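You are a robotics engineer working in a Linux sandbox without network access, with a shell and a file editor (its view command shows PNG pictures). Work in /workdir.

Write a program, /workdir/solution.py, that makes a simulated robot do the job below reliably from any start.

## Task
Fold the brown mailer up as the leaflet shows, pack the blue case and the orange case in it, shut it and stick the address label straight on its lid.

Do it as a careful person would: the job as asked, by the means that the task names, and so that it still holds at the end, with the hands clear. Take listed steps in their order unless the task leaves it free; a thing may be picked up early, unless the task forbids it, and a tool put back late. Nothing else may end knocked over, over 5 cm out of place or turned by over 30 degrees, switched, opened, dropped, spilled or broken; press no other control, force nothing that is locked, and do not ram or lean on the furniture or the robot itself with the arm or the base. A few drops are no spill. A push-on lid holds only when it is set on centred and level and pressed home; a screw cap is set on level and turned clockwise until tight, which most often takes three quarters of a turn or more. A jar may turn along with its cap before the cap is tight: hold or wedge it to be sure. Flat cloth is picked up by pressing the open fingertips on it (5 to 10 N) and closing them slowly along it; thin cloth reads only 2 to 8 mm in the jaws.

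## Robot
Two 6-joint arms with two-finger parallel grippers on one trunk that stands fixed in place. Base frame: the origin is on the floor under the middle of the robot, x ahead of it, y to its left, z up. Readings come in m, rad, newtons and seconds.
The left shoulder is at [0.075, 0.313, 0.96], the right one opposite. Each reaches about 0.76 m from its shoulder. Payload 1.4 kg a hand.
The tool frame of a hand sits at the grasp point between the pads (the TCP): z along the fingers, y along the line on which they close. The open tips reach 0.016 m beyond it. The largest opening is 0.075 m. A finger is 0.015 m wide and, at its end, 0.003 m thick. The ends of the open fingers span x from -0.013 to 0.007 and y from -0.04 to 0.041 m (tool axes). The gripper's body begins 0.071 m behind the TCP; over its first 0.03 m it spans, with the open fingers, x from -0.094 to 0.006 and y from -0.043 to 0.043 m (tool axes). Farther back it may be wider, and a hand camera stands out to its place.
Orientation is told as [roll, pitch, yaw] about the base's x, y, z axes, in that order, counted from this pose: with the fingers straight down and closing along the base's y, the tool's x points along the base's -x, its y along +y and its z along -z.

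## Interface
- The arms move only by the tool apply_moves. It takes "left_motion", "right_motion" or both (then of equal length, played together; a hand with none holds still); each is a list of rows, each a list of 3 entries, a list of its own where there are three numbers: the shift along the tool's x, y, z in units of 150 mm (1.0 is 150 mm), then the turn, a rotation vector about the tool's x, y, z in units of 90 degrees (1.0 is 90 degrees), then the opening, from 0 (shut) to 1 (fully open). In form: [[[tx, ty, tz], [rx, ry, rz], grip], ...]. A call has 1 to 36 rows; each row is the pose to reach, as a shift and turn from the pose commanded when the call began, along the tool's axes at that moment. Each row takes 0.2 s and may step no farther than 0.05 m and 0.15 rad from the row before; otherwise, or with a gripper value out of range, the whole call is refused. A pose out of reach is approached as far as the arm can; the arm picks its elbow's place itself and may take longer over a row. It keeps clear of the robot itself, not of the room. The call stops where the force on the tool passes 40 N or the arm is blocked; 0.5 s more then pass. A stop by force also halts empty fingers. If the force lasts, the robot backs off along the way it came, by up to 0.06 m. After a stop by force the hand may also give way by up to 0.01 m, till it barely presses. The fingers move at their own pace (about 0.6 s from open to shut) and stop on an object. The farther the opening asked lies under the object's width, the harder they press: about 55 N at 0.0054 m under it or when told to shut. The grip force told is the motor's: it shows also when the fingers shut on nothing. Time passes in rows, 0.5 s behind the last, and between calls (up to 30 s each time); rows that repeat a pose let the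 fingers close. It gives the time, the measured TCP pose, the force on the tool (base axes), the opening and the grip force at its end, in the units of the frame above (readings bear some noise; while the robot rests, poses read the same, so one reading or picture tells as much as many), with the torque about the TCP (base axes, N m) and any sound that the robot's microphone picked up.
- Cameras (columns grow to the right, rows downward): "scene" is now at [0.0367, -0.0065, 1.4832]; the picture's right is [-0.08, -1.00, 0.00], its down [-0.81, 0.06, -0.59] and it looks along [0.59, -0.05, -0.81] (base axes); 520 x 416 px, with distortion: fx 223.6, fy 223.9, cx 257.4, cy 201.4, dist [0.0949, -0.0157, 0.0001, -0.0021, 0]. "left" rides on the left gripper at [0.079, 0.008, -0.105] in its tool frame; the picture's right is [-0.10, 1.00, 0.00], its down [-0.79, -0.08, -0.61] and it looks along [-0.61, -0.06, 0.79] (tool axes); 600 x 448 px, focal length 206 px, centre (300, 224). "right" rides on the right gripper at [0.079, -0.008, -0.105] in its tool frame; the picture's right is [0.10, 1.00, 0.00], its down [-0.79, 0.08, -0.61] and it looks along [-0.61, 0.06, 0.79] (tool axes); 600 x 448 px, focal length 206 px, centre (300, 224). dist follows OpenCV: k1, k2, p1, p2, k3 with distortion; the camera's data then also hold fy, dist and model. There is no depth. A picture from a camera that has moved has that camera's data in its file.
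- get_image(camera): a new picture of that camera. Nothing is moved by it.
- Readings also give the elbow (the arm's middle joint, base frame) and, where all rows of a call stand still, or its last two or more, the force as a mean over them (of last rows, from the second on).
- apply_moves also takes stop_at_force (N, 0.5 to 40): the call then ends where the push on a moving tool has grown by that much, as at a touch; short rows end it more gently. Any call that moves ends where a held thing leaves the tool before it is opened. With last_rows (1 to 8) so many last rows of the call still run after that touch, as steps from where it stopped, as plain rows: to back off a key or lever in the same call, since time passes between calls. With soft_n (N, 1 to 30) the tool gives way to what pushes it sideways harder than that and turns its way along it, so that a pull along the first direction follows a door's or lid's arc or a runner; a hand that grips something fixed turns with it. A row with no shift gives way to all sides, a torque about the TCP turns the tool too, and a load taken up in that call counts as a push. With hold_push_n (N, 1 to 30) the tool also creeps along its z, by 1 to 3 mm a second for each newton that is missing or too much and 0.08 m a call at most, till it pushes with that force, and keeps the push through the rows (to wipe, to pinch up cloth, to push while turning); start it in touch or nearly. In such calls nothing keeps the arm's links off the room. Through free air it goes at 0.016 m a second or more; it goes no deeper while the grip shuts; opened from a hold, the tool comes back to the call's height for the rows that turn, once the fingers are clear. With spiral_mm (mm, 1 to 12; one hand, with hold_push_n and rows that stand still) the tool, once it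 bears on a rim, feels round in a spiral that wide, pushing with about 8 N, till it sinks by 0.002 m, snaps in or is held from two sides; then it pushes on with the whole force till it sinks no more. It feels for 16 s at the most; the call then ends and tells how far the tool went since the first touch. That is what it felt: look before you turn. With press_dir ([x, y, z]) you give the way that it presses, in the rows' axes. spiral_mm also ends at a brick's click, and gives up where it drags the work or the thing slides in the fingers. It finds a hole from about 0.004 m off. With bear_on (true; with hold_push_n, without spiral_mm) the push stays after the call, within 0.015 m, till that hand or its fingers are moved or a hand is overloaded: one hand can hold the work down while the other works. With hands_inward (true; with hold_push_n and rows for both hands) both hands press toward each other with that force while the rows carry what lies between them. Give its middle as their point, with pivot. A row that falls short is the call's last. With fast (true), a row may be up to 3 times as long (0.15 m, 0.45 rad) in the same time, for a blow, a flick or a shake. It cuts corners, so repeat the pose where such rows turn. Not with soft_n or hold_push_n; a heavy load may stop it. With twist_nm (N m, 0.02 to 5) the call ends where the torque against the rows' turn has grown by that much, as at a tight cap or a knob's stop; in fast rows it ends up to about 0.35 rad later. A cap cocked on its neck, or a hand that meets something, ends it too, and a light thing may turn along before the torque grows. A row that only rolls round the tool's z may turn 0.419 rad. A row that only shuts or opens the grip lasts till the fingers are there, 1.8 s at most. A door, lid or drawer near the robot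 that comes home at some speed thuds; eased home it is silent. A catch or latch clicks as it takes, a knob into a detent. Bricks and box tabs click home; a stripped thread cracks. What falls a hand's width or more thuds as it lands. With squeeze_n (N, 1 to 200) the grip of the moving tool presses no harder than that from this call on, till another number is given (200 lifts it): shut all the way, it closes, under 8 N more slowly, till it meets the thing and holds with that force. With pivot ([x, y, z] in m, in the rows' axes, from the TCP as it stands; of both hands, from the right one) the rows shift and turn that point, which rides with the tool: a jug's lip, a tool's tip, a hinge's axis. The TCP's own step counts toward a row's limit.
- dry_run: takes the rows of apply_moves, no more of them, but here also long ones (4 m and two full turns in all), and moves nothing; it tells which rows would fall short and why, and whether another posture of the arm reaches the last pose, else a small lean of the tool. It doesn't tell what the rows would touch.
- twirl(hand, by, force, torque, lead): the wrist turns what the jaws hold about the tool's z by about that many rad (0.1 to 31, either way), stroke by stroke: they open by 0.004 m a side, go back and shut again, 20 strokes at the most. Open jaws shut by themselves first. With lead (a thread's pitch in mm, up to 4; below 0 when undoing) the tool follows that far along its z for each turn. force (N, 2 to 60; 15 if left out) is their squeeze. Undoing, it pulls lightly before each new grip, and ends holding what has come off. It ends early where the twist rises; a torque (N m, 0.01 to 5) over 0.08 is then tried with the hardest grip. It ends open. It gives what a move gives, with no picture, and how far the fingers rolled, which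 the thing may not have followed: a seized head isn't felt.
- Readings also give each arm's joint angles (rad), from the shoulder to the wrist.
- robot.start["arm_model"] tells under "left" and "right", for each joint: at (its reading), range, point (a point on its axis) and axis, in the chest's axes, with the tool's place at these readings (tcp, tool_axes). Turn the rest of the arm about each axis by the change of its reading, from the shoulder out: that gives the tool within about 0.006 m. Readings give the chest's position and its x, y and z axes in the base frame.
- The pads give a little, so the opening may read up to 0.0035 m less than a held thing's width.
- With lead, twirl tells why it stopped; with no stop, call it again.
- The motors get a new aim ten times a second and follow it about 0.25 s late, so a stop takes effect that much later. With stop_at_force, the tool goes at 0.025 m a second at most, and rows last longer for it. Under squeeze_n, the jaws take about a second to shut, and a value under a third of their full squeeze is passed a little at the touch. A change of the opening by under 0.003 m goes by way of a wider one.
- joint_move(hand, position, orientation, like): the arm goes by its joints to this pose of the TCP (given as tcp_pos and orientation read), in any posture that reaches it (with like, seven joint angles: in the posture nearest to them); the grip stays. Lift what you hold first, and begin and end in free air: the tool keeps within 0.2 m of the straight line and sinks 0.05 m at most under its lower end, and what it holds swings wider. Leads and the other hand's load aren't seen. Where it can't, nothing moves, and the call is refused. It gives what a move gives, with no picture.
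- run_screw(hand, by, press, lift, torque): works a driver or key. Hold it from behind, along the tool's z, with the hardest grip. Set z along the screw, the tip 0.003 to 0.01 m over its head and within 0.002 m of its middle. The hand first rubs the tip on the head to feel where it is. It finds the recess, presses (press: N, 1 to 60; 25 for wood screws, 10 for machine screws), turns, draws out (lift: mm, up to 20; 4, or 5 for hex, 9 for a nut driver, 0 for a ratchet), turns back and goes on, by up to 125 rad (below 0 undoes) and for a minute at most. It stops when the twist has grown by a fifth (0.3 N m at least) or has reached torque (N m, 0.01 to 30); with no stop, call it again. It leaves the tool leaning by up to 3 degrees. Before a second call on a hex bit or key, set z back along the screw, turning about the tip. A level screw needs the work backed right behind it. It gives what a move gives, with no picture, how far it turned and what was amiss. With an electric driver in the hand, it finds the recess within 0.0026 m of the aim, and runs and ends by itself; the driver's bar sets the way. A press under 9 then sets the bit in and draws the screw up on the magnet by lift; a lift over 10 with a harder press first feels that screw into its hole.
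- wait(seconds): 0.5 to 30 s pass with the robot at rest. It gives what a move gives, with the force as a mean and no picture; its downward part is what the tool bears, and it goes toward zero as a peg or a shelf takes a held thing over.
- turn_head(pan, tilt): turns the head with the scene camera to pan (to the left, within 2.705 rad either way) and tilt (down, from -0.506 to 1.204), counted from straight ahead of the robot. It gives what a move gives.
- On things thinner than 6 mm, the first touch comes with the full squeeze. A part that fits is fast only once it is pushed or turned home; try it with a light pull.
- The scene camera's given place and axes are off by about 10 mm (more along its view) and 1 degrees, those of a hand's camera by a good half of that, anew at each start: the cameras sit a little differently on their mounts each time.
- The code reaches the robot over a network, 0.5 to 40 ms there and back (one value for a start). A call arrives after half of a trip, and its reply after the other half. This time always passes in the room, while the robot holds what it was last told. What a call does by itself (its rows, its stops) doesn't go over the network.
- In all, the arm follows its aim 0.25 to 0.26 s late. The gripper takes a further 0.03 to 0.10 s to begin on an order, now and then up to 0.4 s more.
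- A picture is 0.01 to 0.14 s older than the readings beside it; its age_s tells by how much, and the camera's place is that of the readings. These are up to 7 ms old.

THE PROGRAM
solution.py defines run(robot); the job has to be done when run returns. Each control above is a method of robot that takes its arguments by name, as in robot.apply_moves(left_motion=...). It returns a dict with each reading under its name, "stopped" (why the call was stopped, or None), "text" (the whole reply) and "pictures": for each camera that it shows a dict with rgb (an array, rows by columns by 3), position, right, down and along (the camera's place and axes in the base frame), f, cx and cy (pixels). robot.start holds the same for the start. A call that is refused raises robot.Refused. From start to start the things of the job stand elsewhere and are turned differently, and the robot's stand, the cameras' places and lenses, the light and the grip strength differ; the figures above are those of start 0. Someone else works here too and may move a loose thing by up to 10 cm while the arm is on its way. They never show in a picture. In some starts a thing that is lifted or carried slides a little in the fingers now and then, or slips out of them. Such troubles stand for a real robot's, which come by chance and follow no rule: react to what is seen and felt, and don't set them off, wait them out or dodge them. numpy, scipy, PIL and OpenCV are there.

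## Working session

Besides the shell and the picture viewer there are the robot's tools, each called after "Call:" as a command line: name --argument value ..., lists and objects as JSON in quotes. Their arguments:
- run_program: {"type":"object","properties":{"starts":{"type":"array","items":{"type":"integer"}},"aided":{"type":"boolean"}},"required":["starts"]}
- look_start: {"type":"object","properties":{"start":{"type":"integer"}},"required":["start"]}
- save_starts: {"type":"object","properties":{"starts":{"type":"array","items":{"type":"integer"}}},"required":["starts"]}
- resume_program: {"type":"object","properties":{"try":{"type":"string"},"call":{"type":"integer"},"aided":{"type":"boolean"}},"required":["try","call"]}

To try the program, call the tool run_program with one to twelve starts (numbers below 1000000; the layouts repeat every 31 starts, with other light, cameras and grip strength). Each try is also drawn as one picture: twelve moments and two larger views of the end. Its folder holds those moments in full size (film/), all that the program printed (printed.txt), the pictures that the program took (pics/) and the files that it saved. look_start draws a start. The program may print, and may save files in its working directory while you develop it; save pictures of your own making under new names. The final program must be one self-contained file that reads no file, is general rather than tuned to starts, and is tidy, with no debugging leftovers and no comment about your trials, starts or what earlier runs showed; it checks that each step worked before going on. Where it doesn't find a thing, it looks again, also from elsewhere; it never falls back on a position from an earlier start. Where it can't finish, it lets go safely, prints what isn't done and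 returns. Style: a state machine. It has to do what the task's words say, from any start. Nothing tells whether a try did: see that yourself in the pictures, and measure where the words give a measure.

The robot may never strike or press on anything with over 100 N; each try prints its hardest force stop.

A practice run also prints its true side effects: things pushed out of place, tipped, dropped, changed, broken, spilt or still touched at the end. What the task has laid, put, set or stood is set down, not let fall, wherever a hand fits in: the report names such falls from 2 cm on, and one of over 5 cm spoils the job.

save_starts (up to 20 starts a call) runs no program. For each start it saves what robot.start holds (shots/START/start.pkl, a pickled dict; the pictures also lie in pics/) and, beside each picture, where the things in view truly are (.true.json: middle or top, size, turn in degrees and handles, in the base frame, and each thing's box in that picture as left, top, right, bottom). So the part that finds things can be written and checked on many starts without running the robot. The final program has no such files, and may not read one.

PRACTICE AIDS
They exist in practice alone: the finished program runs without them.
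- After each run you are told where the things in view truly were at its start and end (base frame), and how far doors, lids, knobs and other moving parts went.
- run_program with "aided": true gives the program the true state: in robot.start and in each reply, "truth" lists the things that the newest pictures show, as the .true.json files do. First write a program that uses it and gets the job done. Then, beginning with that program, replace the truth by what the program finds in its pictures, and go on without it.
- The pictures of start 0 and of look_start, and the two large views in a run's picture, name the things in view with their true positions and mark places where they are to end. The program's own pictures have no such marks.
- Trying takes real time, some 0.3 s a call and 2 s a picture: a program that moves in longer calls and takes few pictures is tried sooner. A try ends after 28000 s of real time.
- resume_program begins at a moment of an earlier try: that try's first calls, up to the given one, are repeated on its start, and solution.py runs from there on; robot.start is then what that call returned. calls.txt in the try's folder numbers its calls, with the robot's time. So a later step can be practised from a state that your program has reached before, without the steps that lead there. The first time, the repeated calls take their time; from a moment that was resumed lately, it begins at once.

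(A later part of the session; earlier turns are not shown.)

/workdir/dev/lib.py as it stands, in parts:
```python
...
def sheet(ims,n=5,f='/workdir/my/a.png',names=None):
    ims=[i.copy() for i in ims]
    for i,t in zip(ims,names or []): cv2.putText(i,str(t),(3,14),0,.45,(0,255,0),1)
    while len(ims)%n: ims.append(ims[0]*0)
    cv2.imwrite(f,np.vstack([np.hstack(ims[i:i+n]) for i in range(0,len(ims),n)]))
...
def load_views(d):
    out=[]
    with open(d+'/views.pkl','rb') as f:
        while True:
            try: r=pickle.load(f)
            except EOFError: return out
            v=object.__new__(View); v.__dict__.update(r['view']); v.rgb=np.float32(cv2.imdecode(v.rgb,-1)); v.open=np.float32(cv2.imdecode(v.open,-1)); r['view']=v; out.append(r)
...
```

```bash
cd /workdir; grep -l "MOVED" runs/09*/log.txt; grep -h ">>" runs/097*/log.txt | cut -c6-70 | sed 's/[0-9.]\+/N/g' | sort | uniq -c | sort -rn | head; for s in 0 5 6; do ./l $s | grep -E "seat_side|side (shut|down)|click" | cut -c1-110 | head -9; done;  ./l 5 | awk '/STATE fold_wings/,/STATE bend/' | grep -E "follow|overbend|axes" | cut -c1-100; sed -n '/^class View/,/^class Bench/p' src/e_see.py
```

```text
runs/097_start0/log.txt
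runs/097_start3/log.txt
runs/097_start8/log.txt
      9    >> the right forearm leant on something, up to N N
      6    >> heard: click
      4    >> stopped in row N (left hand): the held thing left the tool;
      1    >> stopped in row N (right hand): the held thing left the tool
      1    >> stopped in row N (right hand): the force on the tool passed
      1    >> stopped in row N (left hand): the force on the tool passed
      1    >> heard: thud
 377   .seat_side l(-78 -6 19) lag(2 -6 2) g11.7 li 107 lt 69 | m 4 -2 -0 0d
 377   side shut 90.4 68.7 106.7 end 4.4
 379   .seat_side l(-79 -1 18) lag(1 -1 1) g11.8 li 102 lt 77 | m 4 -2 -0 0d
 382    >> heard: click
 382   .seat_side l(-81 -11 3) lag(-1 -11 -3) g11.8 li 98 lt 83 | m 4 -2 -0 0d
 382   side down 89.6 82.7 97.7 end 2.8
 383   .seat_side l(-79 -2 9) lag(1 -2 -0) g11.8  | m 4 -2 -0 0d
 384   .seat_side l(-78 1 10) lag(2 1 1) g13.8  | m 4 -2 -0 0d
 385   .seat_side l(-79 0 18) lag(1 0 1) g13.8  | m 4 -2 -0 0d
 430   .seat_side l(-79 -5 16) lag(1 -5 -1) g8.7 li 110 lt 70 | m 1 -1 -0 0d
 430   side shut 90.0 69.7 110.3 end 4.2
 432   .seat_side l(-79 -0 17) lag(1 -0 0) g9.1  | m 1 -1 -0 0d
 435    >> heard: click
 435   .seat_side l(-78 -3 3) lag(2 -3 -3) g9.5 li 96 lt 85 | m 1 -1 -0 0d
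 435   side down 89.6 84.8 95.7 end 2.5
 436   .seat_side l(-79 0 7) lag(1 0 -2) g9.2  | m 1 -1 1 0d
 437   .seat_side l(-79 2 8) lag(1 2 -1) g13.2  | m 1 -1 -0 0d
 438   .seat_side l(-80 2 16) lag(0 2 -1) g13.5  | m 1 -1 -0 0d
 374   .seat_side l(-80 -5 16) lag(0 -5 -1) g8.9 li 110 lt 70 | m -2 1 -0 0d
 374   side shut 90.0 69.8 110.2 end 4.1
 376   .seat_side l(-79 0 16) lag(1 0 -1) g9.6  | m -2 1 -0 0d
 378    >> heard: click
 378   .seat_side l(-79 -2 5) lag(1 -2 -1) g9.3 li 96 lt 84 | m -2 1 -0 0d
 378   side down 89.6 84.2 96.3 end 2.6
 379   .seat_side l(-79 -0 7) lag(1 -0 -2) g9.3  | m -2 1 -0 0d
 380   .seat_side l(-80 1 8) lag(-0 1 -1) g13.1  | m -1 2 -0 0d
 381   .seat_side l(-80 1 16) lag(0 1 -1) g13.1  | m -1 2 -0 0d
 586 axes right right wing room 9 off 14
 594   .overbend r(101 47 111) lag(-2 -0 -1) g0.0 rw 28 | m -1 -2 -0 -0d
 594   .follow r(95 37 112) lag(2 4 -1) g0.0 rw 49 | m -1 -2 -0 -0d
 595   .follow r(77 26 114) lag(-1 1 0) g0.0 rw 86 | m -1 -2 -0 -0d
 596   .follow r(62 28 114) lag(1 1 1) g0.0 rw 115 | m -1 -2 -0 -0d
 597   .follow r(51 34 114) lag(0 2 1) g0.0 rw 138 | m -1 -2 -0 -0d
 598   .follow r(39 49 112) lag(-1 -2 0) g0.0 lid 7 rw 168 | m -3 3 -0 1d
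 599   .follow r(40 51 112) lag(-0 1 0) g0.0 rw 172 | m -3 3 -0 1d
 600   .overbend l(-24 53 160) lag(1 -5 -3) g2.0  | m -3 3 -0 1d
 602   .overbend  | m -3 3 -0 1d
 603   .overbend l(-26 56 160) lag(-1 -2 -2) g2.0  | m -3 3 -0 1d
 605   .overbend r(112 21 127) lag(-1 -0 -1) g0.0 rw 100 | m -3 3 -0 1d
 626 axes left left wing room 10 off 14
 634   .overbend l(-101 45 111) lag(2 -1 -1) g0.0 lw 26 | m -1 -2 -0 1d
 635   .follow l(-96 37 111) lag(-2 6 -1) g0.0 lw 42 | m -1 -2 -0 1d
 636   .follow l(-78 25 113) lag(0 1 1) g0.0 lw 83 | m -1 -2 -0 1d
 637   .follow l(-62 26 113) lag(-1 1 1) g0.0 lw 114 | m -1 -2 -0 1d
 638   .follow l(-51 34 113) lag(1 3 1) g0.0 lw 141 | m -1 -2 -0 1d
 638   .follow l(-38 48 111) lag(2 -1 -1) g0.0 lw 161 | m 5 6 -0 -1d
 639   .follow l(-40 50 111) lag(0 0 -1) g0.0  | m 5 6 -0 -1d
 640   .overbend r(29 55 158) lag(4 -4 -4) g2.3  | m 5 6 -0 -1d
 642   .overbend  | m 5 6 -0 -1d
 644   .overbend r(30 59 158) lag(5 1 -4) g2.3  | m 5 6 -0 -1d
 646   .overbend l(-114 19 127) lag(-1 -1 -1) g0.0 lw 94 | m 5 6 -0 -1d
class View:
    """A picture without its distortion, the place and axes of its camera, and what the arms hide in it."""

    def __init__(self, picture, p, R, warmth=None, arms=()):
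        self.p, self.R, self.warmth = p, R, warmth
        self.focal = np.array([picture["f"], picture.get("fy", picture["f"])])
        self.centre = np.array([picture["cx"], picture["cy"]])
        self.rgb = np.float32(picture["rgb"])
        self.size = self.rgb.shape[1::-1]
        if "dist" in picture:
            K = np.array([[self.focal[0], 0, self.centre[0]], [0, self.focal[1], self.centre[1]], [0, 0, 1]])
            maps = cv2.initUndistortRectifyMap(K, np.array(picture["dist"], float), None, K, self.size, cv2.CV_32FC1)
            self.rgb = np.maximum(cv2.remap(self.rgb, *maps, cv2.INTER_CUBIC), 0)
        self.open = np.float32(self.rgb.max(2) > 0)
        for ball in arms:
            depth = self.depth(ball[:3])
            if depth > ball[3] + 0.02:
                radius = (ball[3] + 0.002 + 0.012 * depth) * self.focal[0] * np.linalg.norm(ball[:3] - p) / depth ** 2
                cv2.circle(self.open, tuple(np.int32(self.project(ball[:3]))), int(radius + 1), 0, -1)

    def depth(self, points):
        return (points - self.p) @ self.R[:, 2]

    def project(self, points):
        own = (points - self.p) @ self.R
        return np.clip(own[..., :2] / np.maximum(own[..., 2:], 0.005) * self.focal + self.centre, -3000, 3000)

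    @cached_property
    def colour(self):
        """How much more red than blue each pixel holds, how much green beside them, and how bright it is; as logarithms."""
        red, green, blue = cv2.split(np.log(cv2.GaussianBlur(self.rgb, (0, 0), 0.7) + 4))
        return red - blue, green - (red + blue) / 2, green

    @cached_property
    def table_light(self):
        return np.percentile(self.colour[2][abs(self.colour[0] - self.warmth) < 0.04], 70)

    def evidence(self, name):
        """For each pixel, how much it speaks for a thing of a colour."""
        warmth, light = self.colour[0] - self.warmth, self.colour[2] - self.table_light
        if name == "card":
            return np.where((warmth > 0.12) & (warmth < 0.95), 1.0, -1.0)
        if name == "dark":
            return np.where((warmth < -0.22) & (light < -0.5), 1.0, -0.5)
        if name == "bright":
            return np.where((warmth < -0.08) & (light > -0.25), 1.0, -0.5)
        return np.where((self.tint(name) > 8) & (light > -1.7), 1.0, 0.0)

    def tint(self, name):
        """A picture that is above zero on things of a colour, and blends evenly across their edges."""
        channels = cv2.split(self.rgb + 4)
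        if name == "bright":
            return (channels[1] - 0.65 * np.exp(self.table_light)) / 4
        strong, weak, share, beyond = TINTS[name]
        ratio = np.exp((share * self.warmth + beyond) / 2)
        return channels[strong] / ratio - channels[weak] * ratio

    def outline(self, thing):
        """A mask of what a thing would cover."""
        mask = np.zeros(self.size[::-1], np.uint8)
        for R, t, outline, thickness in thing.slabs():
            faces = np.vstack([outline + EZ * thickness / 2, outline - EZ * thickness / 2]) @ R.T + t
            cv2.fillConvexPoly(mask, cv2.convexHull(np.int32(self.project(faces) * 16)), 1, cv2.LINE_8, 4)
        return mask

    def filling(self, thing, colour="card"):
        """By how many pixels a colour outweighs others in a thing's outline."""
        return np.sum(self.outline(thing) * self.evidence(colour) * self.open)


def sample(image, pixels):
    pixels = np.float32(pixels)
    rows = pixels.reshape(-1, pixels.shape[-2], 2)
    return cv2.remap(np.float32(image), rows[..., 0], rows[..., 1], cv2.INTER_LINEAR).reshape(pixels.shape[:-1])


def plan_grid(x, y, z, step):
    """Points of a level grid over two ranges."""
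    X, Y = np.meshgrid(np.arange(*x, step), np.arange(*y, step), indexing="ij")
    return np.stack([X, Y, np.full_like(X, z)], -1)


def table_warmth(view):
    """The table's colour: the shade that is most common along with that of the card, which is a fixed step warmer."""
    pixels = view.project(plan_grid((0.25, 0.68), (-0.3, 0.35), TABLE, 0.004))
    warmth, _, light = (sample(channel, pixels) for channel in view.colour)
    warmth = warmth[(sample(view.open, pixels) > 0.99) & (light > 4.3)]
    shades = np.arange(-0.1, 0.45, 0.01)
    share = [np.mean(abs(warmth - w) < 0.03) * (np.mean(abs(warmth - w - 0.235) < 0.04) + 0.02) for w in shades]
    return float(np.median(warmth[abs(warmth - shades[np.argmax(share)]) < 0.05]))


def search(view, thing, evidence, turns, x, y, height=0.0, step=0.004):
    """Try a thing at all places of two ranges and at some turns: the best one, and how well the evidence fills it."""
    reach = max(np.linalg.norm(outline @ R.T + t - thing.middle, axis=1).max() for R, t, outline, _ in thing.slabs()) + 0.03
    n = int(reach / step)
    grid = plan_grid((x[0] - n * step, x[1] + n * step), (y[0] - n * step, y[1] + n * step), TABLE + height, step)
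    field = sample(evidence * view.open, view.project(grid))
    near = view.project(plan_grid((-n - 0.01, n), (-n - 0.01, n), 0, 1) * step + [thing["x"], thing["y"], TABLE + height])
    best = (-np.inf, thing, 0.0)
    for turn in turns:
        turned = thing.but(yaw=thing["yaw"] + turn)
        shape = sample(view.outline(turned), near)
        score = cv2.matchTemplate(field, shape, cv2.TM_CCORR)
        i, j = np.unravel_index(score.argmax(), score.shape)
        if score[i, j] > best[0]:
            best = score[i, j], turned.but(x=grid[i + n, j + n, 0], y=grid[i + n, j + n, 1]), score[i, j] / max(shape.sum(), 1)
    return best[1:]


def rim_of(thing, step=0.004):
    """Points along the rims of a thing's plates: the plate's number, the point and the way that the rim runs there."""
    rim = []
    for i, (_, _, outline, _) in enumerate(thing.slabs()):
        for a, b in zip(outline, np.roll(outline, -1, 0)):
            n = int(np.linalg.norm(b - a) / step - 0.5)
            rim += [(i, *(a + (b - a) * (k + 1) / (n + 1)), *unit(b - a)) for k in range(n)]
    rim = np.array(rim)
    return np.int32(rim[:, 0]), rim[:, 1:4], rim[:, 4:]


def carried(slabs, index, points):
    """Points of plates, taken into the room."""
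    R, t = (np.array([slab[k] for slab in slabs])[index] for k in (0, 1))
    return np.einsum("nij,nj->ni", R, points) + t


def skyline(view, thing, rim):
    """The rim points that a view should show against the background: plate, point, and the outward way in the picture."""
    slabs, (index, points, runs) = thing.slabs(), rim
    half = np.array([slab[3] / 2 for slab in slabs])[index, None] * EZ
    here, ahead, above = (view.project(carried(slabs, index, points + d)) for d in (0, runs * 1e-3, half))
    normal = (ahead - here)[:, ::-1] * [1, -1]
    length = np.linalg.norm(normal, axis=1)
    normal = np.vstack([normal, -normal]) / (np.tile(length, 2)[:, None] + 1e-9)
    index, length = np.tile(index, 2), np.tile(length, 2)
    points = np.tile(points, (2, 1)) + np.tile(half, (2, 1)) * np.sign(np.sum(np.tile(above - here, (2, 1)) * normal, 1))[:, None]
    room = carried(slabs, index, points)
    probes = view.project(room)[:, None] + normal[:, None] * np.array([2.0, 3.5])[:, None]
    depth = view.depth(room)
    keep = (sample(view.outline(thing), probes).max(1) < 0.3) & (sample(view.open, probes).min(1) > 0.99)
    keep &= (depth > 0.04) & (length * depth > 0.25e-3 * view.focal[0])
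    return index[keep], points[keep], normal[keep]


def edge_offsets(tint, view, pixels, normals, spans):
    """How far outward of some pixels a colour ends, and whether it does so clearly."""
    steps = np.arange(-int(spans.max()) - 4, int(spans.max()) + 4.1, 0.5)
    lines = pixels[:, None] + normals[:, None] * steps[:, None]
    profile, free = sample(tint, lines), sample(view.open, lines) > 0.99
    level = gaussian_filter1d(profile, 1.5)
    fall = -gaussian_filter1d(profile, 2.0, order=1)
    crossing = (np.roll(level, 4, 1) > 0) & (np.roll(level, -4, 1) < 0) & np.roll(free, 5, 1) & np.roll(free, -5, 1)
    peak = crossing & (fall >= np.roll(fall, 1, 1)) & (fall > np.roll(fall, -1, 1)) & (fall > 0.8) & (abs(steps) <= spans[:, None])
    k = np.clip(np.argmax(peak * np.sqrt(abs(fall)) * np.exp(-(steps / spans[:, None]) ** 2), 1), 1, len(steps) - 2)
    rows = np.arange(len(k))
    a, b, c = fall[rows, k - 1], fall[rows, k], fall[rows, k + 1]
    return steps[k] + 0.25 * np.clip((a - c) / (a - 2 * b + c - 1e-9), -1, 1), peak[rows, k]


class Fit:
    """A thing laid onto its skyline in some views. free tells what may change in its state, and by about how much."""

    def __init__(self, thing, views, free, colour="card"):
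        names, prior = list(free), np.array(list(free.values()), float)
        start, rim = np.array([thing[name] for name in names]), rim_of(thing)
        tints = [view.tint(colour) for view in views]
        shift, information = np.zeros(len(names)), np.eye(len(names))
        self.thing, self.count, self.share = thing, 0, 0.0
        for looseness in (1.0, 0.8, 0.55, 0.35, 0.2, 0.1, 0.05, 0.0):
            rows = self._measure(views, tints, rim, names, prior, looseness)
            if not rows:
                break
            slopes, offsets, found, spans, pixel = (np.concatenate(part) for part in zip(*rows))
            move = np.zeros(len(names))
            for tightness in (0.5, 0.35, 0.25, 0.2, 0.2):
                miss = offsets - slopes @ move
                weight = found / (1 + (miss / np.maximum(spans * tightness, np.maximum(0.7 * pixel, 1.2e-3))) ** 2) ** 2
                weight = weight / np.maximum(spans * tightness, 0.003) ** 2
                information = slopes.T @ (slopes * weight[:, None]) + np.eye(len(names))
                move = np.linalg.solve(information, slopes.T @ (weight * offsets) - shift)
            shift = shift + move
            self.thing = thing.but(dict(zip(names, start + shift * prior)))
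            agrees = found & (abs(offsets - slopes @ move) < np.maximum(pixel, 0.002))
            self.count, self.share = int(agrees.sum()), float(agrees.mean())
        self.spread = dict(zip(names, np.sqrt(np.diag(np.linalg.inv(information))) * prior))

    def _measure(self, views, tints, rim, names, prior, looseness):
        """For each skyline point, in metres across the view: how it moves with the state and where the edge is seen."""
        thing, rows = self.thing, []
        nudged = [thing.but({name: thing[name] + 0.01 * size}).slabs() for name, size in zip(names, prior)]
        for view, tint in zip(views, tints):
            index, points, normals = skyline(view, thing, rim)
            if len(index):
                room = carried(thing.slabs(), index, points)
                pixels, pixel = view.project(room), view.depth(room) / view.focal[0]
                slopes = np.array([np.sum((view.project(carried(slabs, index, points)) - pixels) * normals, 1) for slabs in nudged]).T * 100
                spans = np.minimum(np.maximum(2.5, 0.003 / pixel) + 2 * looseness * np.linalg.norm(slopes, axis=1), 45)
                offsets, found = edge_offsets(tint, view, pixels, normals, spans)
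                rows.append((slopes * pixel[:, None], offsets * pixel, found, spans * pixel, pixel))
        return rows


def fingertip(rgb, finger):
    """The pixel of an open fingertip (0 or 1) in a hand's picture, if it stands against an even, bright ground."""
    grey = rgb.mean(2)
    top, left = 150, 190
    part = grey[top:250, left:410]
    dark, bright = np.percentile(part, 5), np.percentile(part[:60], 60)
    mask = cv2.morphologyEx(np.uint8(part < dark + 0.42 * (bright - dark)), cv2.MORPH_OPEN, np.ones((3, 3), np.uint8))
    labels = cv2.connectedComponents(mask)[1]
    roots = labels[-1, 145:205] if finger else labels[-1, 15:80]
    if not roots.any():
        return None
    ys, xs = np.nonzero(labels == np.bincount(roots[roots > 0]).argmax())
    u, v = int(round(xs[ys <= ys.min() + 1].mean())) + left, ys.min() + top
    if ys.min() < 8 or (u > 300) != finger:
        return None
    patch = grey[v - 6:v + 7, u - 11:u + 12]
    ground = np.r_[patch[1:4, 5:-5].ravel(), patch[3:8, 3:6].ravel(), patch[3:8, -6:-3].ravel()]
    contrast = np.median(ground) - np.percentile(grey[v + 6:v + 12, u - 5:u + 6], 25)
    if ground.std() >= 0.1 * contrast:
        return None
    cover = np.clip((np.median(ground) - patch[:, 4:-4]) / contrast, -0.2, 1)
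    width, solid = cover.sum(1), np.clip(cover - 0.15, 0, 1)
    k = np.argmax(width > 2)
    row = k - (width[k] - 2) / (width[k] - width[k - 1])
    return np.array([u + np.interp(row + 2, np.arange(13), solid @ np.arange(-7, 8) / (solid.sum(1) + 1e-9)), v - 6 + row])


class Bench:
```

```bash
cd /workdir; for s in 0 3 8; do echo == $s; ./l $s | grep -B7 -A3 "MOVED" | cut -c1-140; done; grep -B4 -A2 thud runs/097*/log.txt | cut -c1-170; cat dev/ed.py
```

```text
== 0
 494   .ease l(-81 0 18) lag(-1 0 4) g8.7  | m 4 -1 2 0d
 495   .let_go l(-80 1 18) lag(-0 1 4) g33.5  | m 3 -1 -0 0d
 496   .let_go l(-83 -37 84) lag(-3 -4 -3) g33.5  | m 3 -1 -0 0d
 496 STATE pack #253 at <x 485 y 110 yaw -78 front 82 back 83 lid -2> back 83 front 82 lbe 90 lfe 86 li 97 lo 90 lt 83 rbe 89 rfe 89 ri 100 
 500 case blue filled 0.45 <x 523 y 339 yaw 88> n47/0.81 sd 0.9 0.7 1.6
 500   fit n370/0.85 m 3 -1 -0 0d back 84(83) lid -2(0)
 504 case blue filled 0.34 <x 550 y 368 yaw 109> n9/0.17 sd 3.8 2.4 4.8
 504 MOVED the blue case has been moved
 507 STATE pack #259 at <x 485 y 110 yaw -78 front 82 back 84 lid -2> back 83 front 82 lbe 89 lfe 86 li 97 lo 89 lt 82 rbe 89 rfe 89 ri 100 
 507 case blue filled 0.46 <x 597 y 371 yaw 88> n47/0.81 sd 0.9 0.7 1.6
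 507   fit n374/0.86 m 3 -1 -0 0d back 84(83) lid -2(0)
== 3
 111 STATE clear_cases #55 at <x 417 yaw 304 y -67>  cpu 26
 111   fit n253/0.87 m 3 -3 -0 -0d
 111 case blue filled 0.41 <x 369 y 203 yaw 140> n47/0.81 sd 0.8 0.9 1.5
 111 case orange filled 0.28 <x 566 y 164 yaw 106> n32/0.55 sd 0.9 1.0 1.6
 111 slide path <x 400 yaw 255 y -45> room 20
 111 parking blue <x 638 y 265 yaw -90> room 25
 138 case blue filled 0.34 <x 400 y 172 yaw 122> n9/0.16 sd 3.1 2.7 5.3
 138 MOVED the blue case has been moved
 142 STATE clear_cases #61 at <x 417 yaw 304 y -67>  cpu 28
 142   fit n253/0.87 m 3 -3 -0 -0d
 142 case blue filled 0.42 <x 437 y 203 yaw 141> n48/0.83 sd 0.8 0.9 1.5
== 8
 134   .shut l(-152 -166 5) lag(3 -0 -3) g43.7  | m 2 1 -0 0d
 137   .move_case l(-232 -163 32) lag(5 -1 -4) g43.7  | m 2 1 -0 0d
 138   .move_case l(-229 -166 4) lag(8 -4 -4) g43.7  | m 2 1 -0 0d
 139   .move_case l(-236 -162 8) lag(1 -0 -0) g68.0  | m 2 1 -0 0d
 140   .move_case l(-239 -161 59) lag(-2 0 1) g68.0  | m 2 1 -0 0d
 140 parking orange <x 593 y 310 yaw -90> room 25
 142 case orange filled 0.36 <x 590 y 273 yaw 96> n31/0.53 sd 4.0 0.9 2.2
 142 MOVED the orange case has been moved
 146 STATE clear_cases #68 at <x 375 yaw 219 y 110>  cpu 28
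 146   fit n276/0.95 m 2 1 -0 0d
 146 case blue filled 0.47 <x 457 y 383 yaw 89> n46/0.79 sd 0.9 0.7 1.7
runs/097_start0/log.txt- 512   .take_case l(-232 158 7) lag(1 -2 -1) g67.9  | m 3 -1 -0 0d
runs/097_start0/log.txt- 514   .shut l(-233 157 5) lag(0 -3 -3) g43.9  | m 3 -1 -0 0d
runs/097_start0/log.txt- 515   .pack l(-233 156 80) lag(0 -4 -3) g43.9  | m 3 -1 -0 0d
runs/097_start0/log.txt- 515   fit n370/0.87 m 3 -1 -0 -0d back 84(83) lid -2(0)
runs/097_start0/log.txt: 518    >> heard: thud
runs/097_start0/log.txt- 518    >> stopped in row 9 (left hand): the held thing left the tool; the commanded pose is now the measured one
runs/097_start0/log.txt- 523   .pack l(21 -0 5) lag(-9 -4 -6) g0.0  | m 3 -1 -0 -0d
def sub(f, a, b, n=1):
    f='/workdir/src/'+[x for x in __import__('os').listdir('/workdir/src') if x.startswith(f)][0]
    s=open(f).read(); assert s.count(a)>=1, (f,a); open(f,'w').write(s.replace(a,b) if n==0 else s.replace(a,b,n))
def cut(f, a, b, new):
    f='/workdir/src/'+[x for x in __import__('os').listdir('/workdir/src') if x.startswith(f)][0]
    s=open(f).read(); i=s.index(a); j=s.index(b,i+1) if b else len(s); open(f,'w').write(s[:i]+new+s[j:])
```

```bash
cd /workdir; cat > /tmp/a.py <<'E'
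exec(open('dev/lib.py').read())
V=load_views('runs/097_start5')[-8:]
ims=[]
for r in V:
    im=np.uint8(np.clip(r['view'].rgb[...,::-1],0,255))
    if r['camera']=='scene': im=cv2.resize(im[130:270,190:400],(450,300),interpolation=cv2.INTER_CUBIC)
    else: im=cv2.rotate(im[:300,75:525],cv2.ROTATE_180)
    ims.append(im)
sheet(ims[2:],3,names=['%s %.0f'%(r['camera'],r['t']) for r in V[2:]])
E
python /tmp/a.py; grep -n "TINTS" src/e_see.py
```

```text
6:TINTS = {"card": (0, 2, 1, 0.12), "orange": (0, 1, 0.4, 0.33), "blue": (2, 0, -1, 0.38), "paper": (2, 0, -1, -0.15)}
62:        strong, weak, share, beyond = TINTS[name]
```

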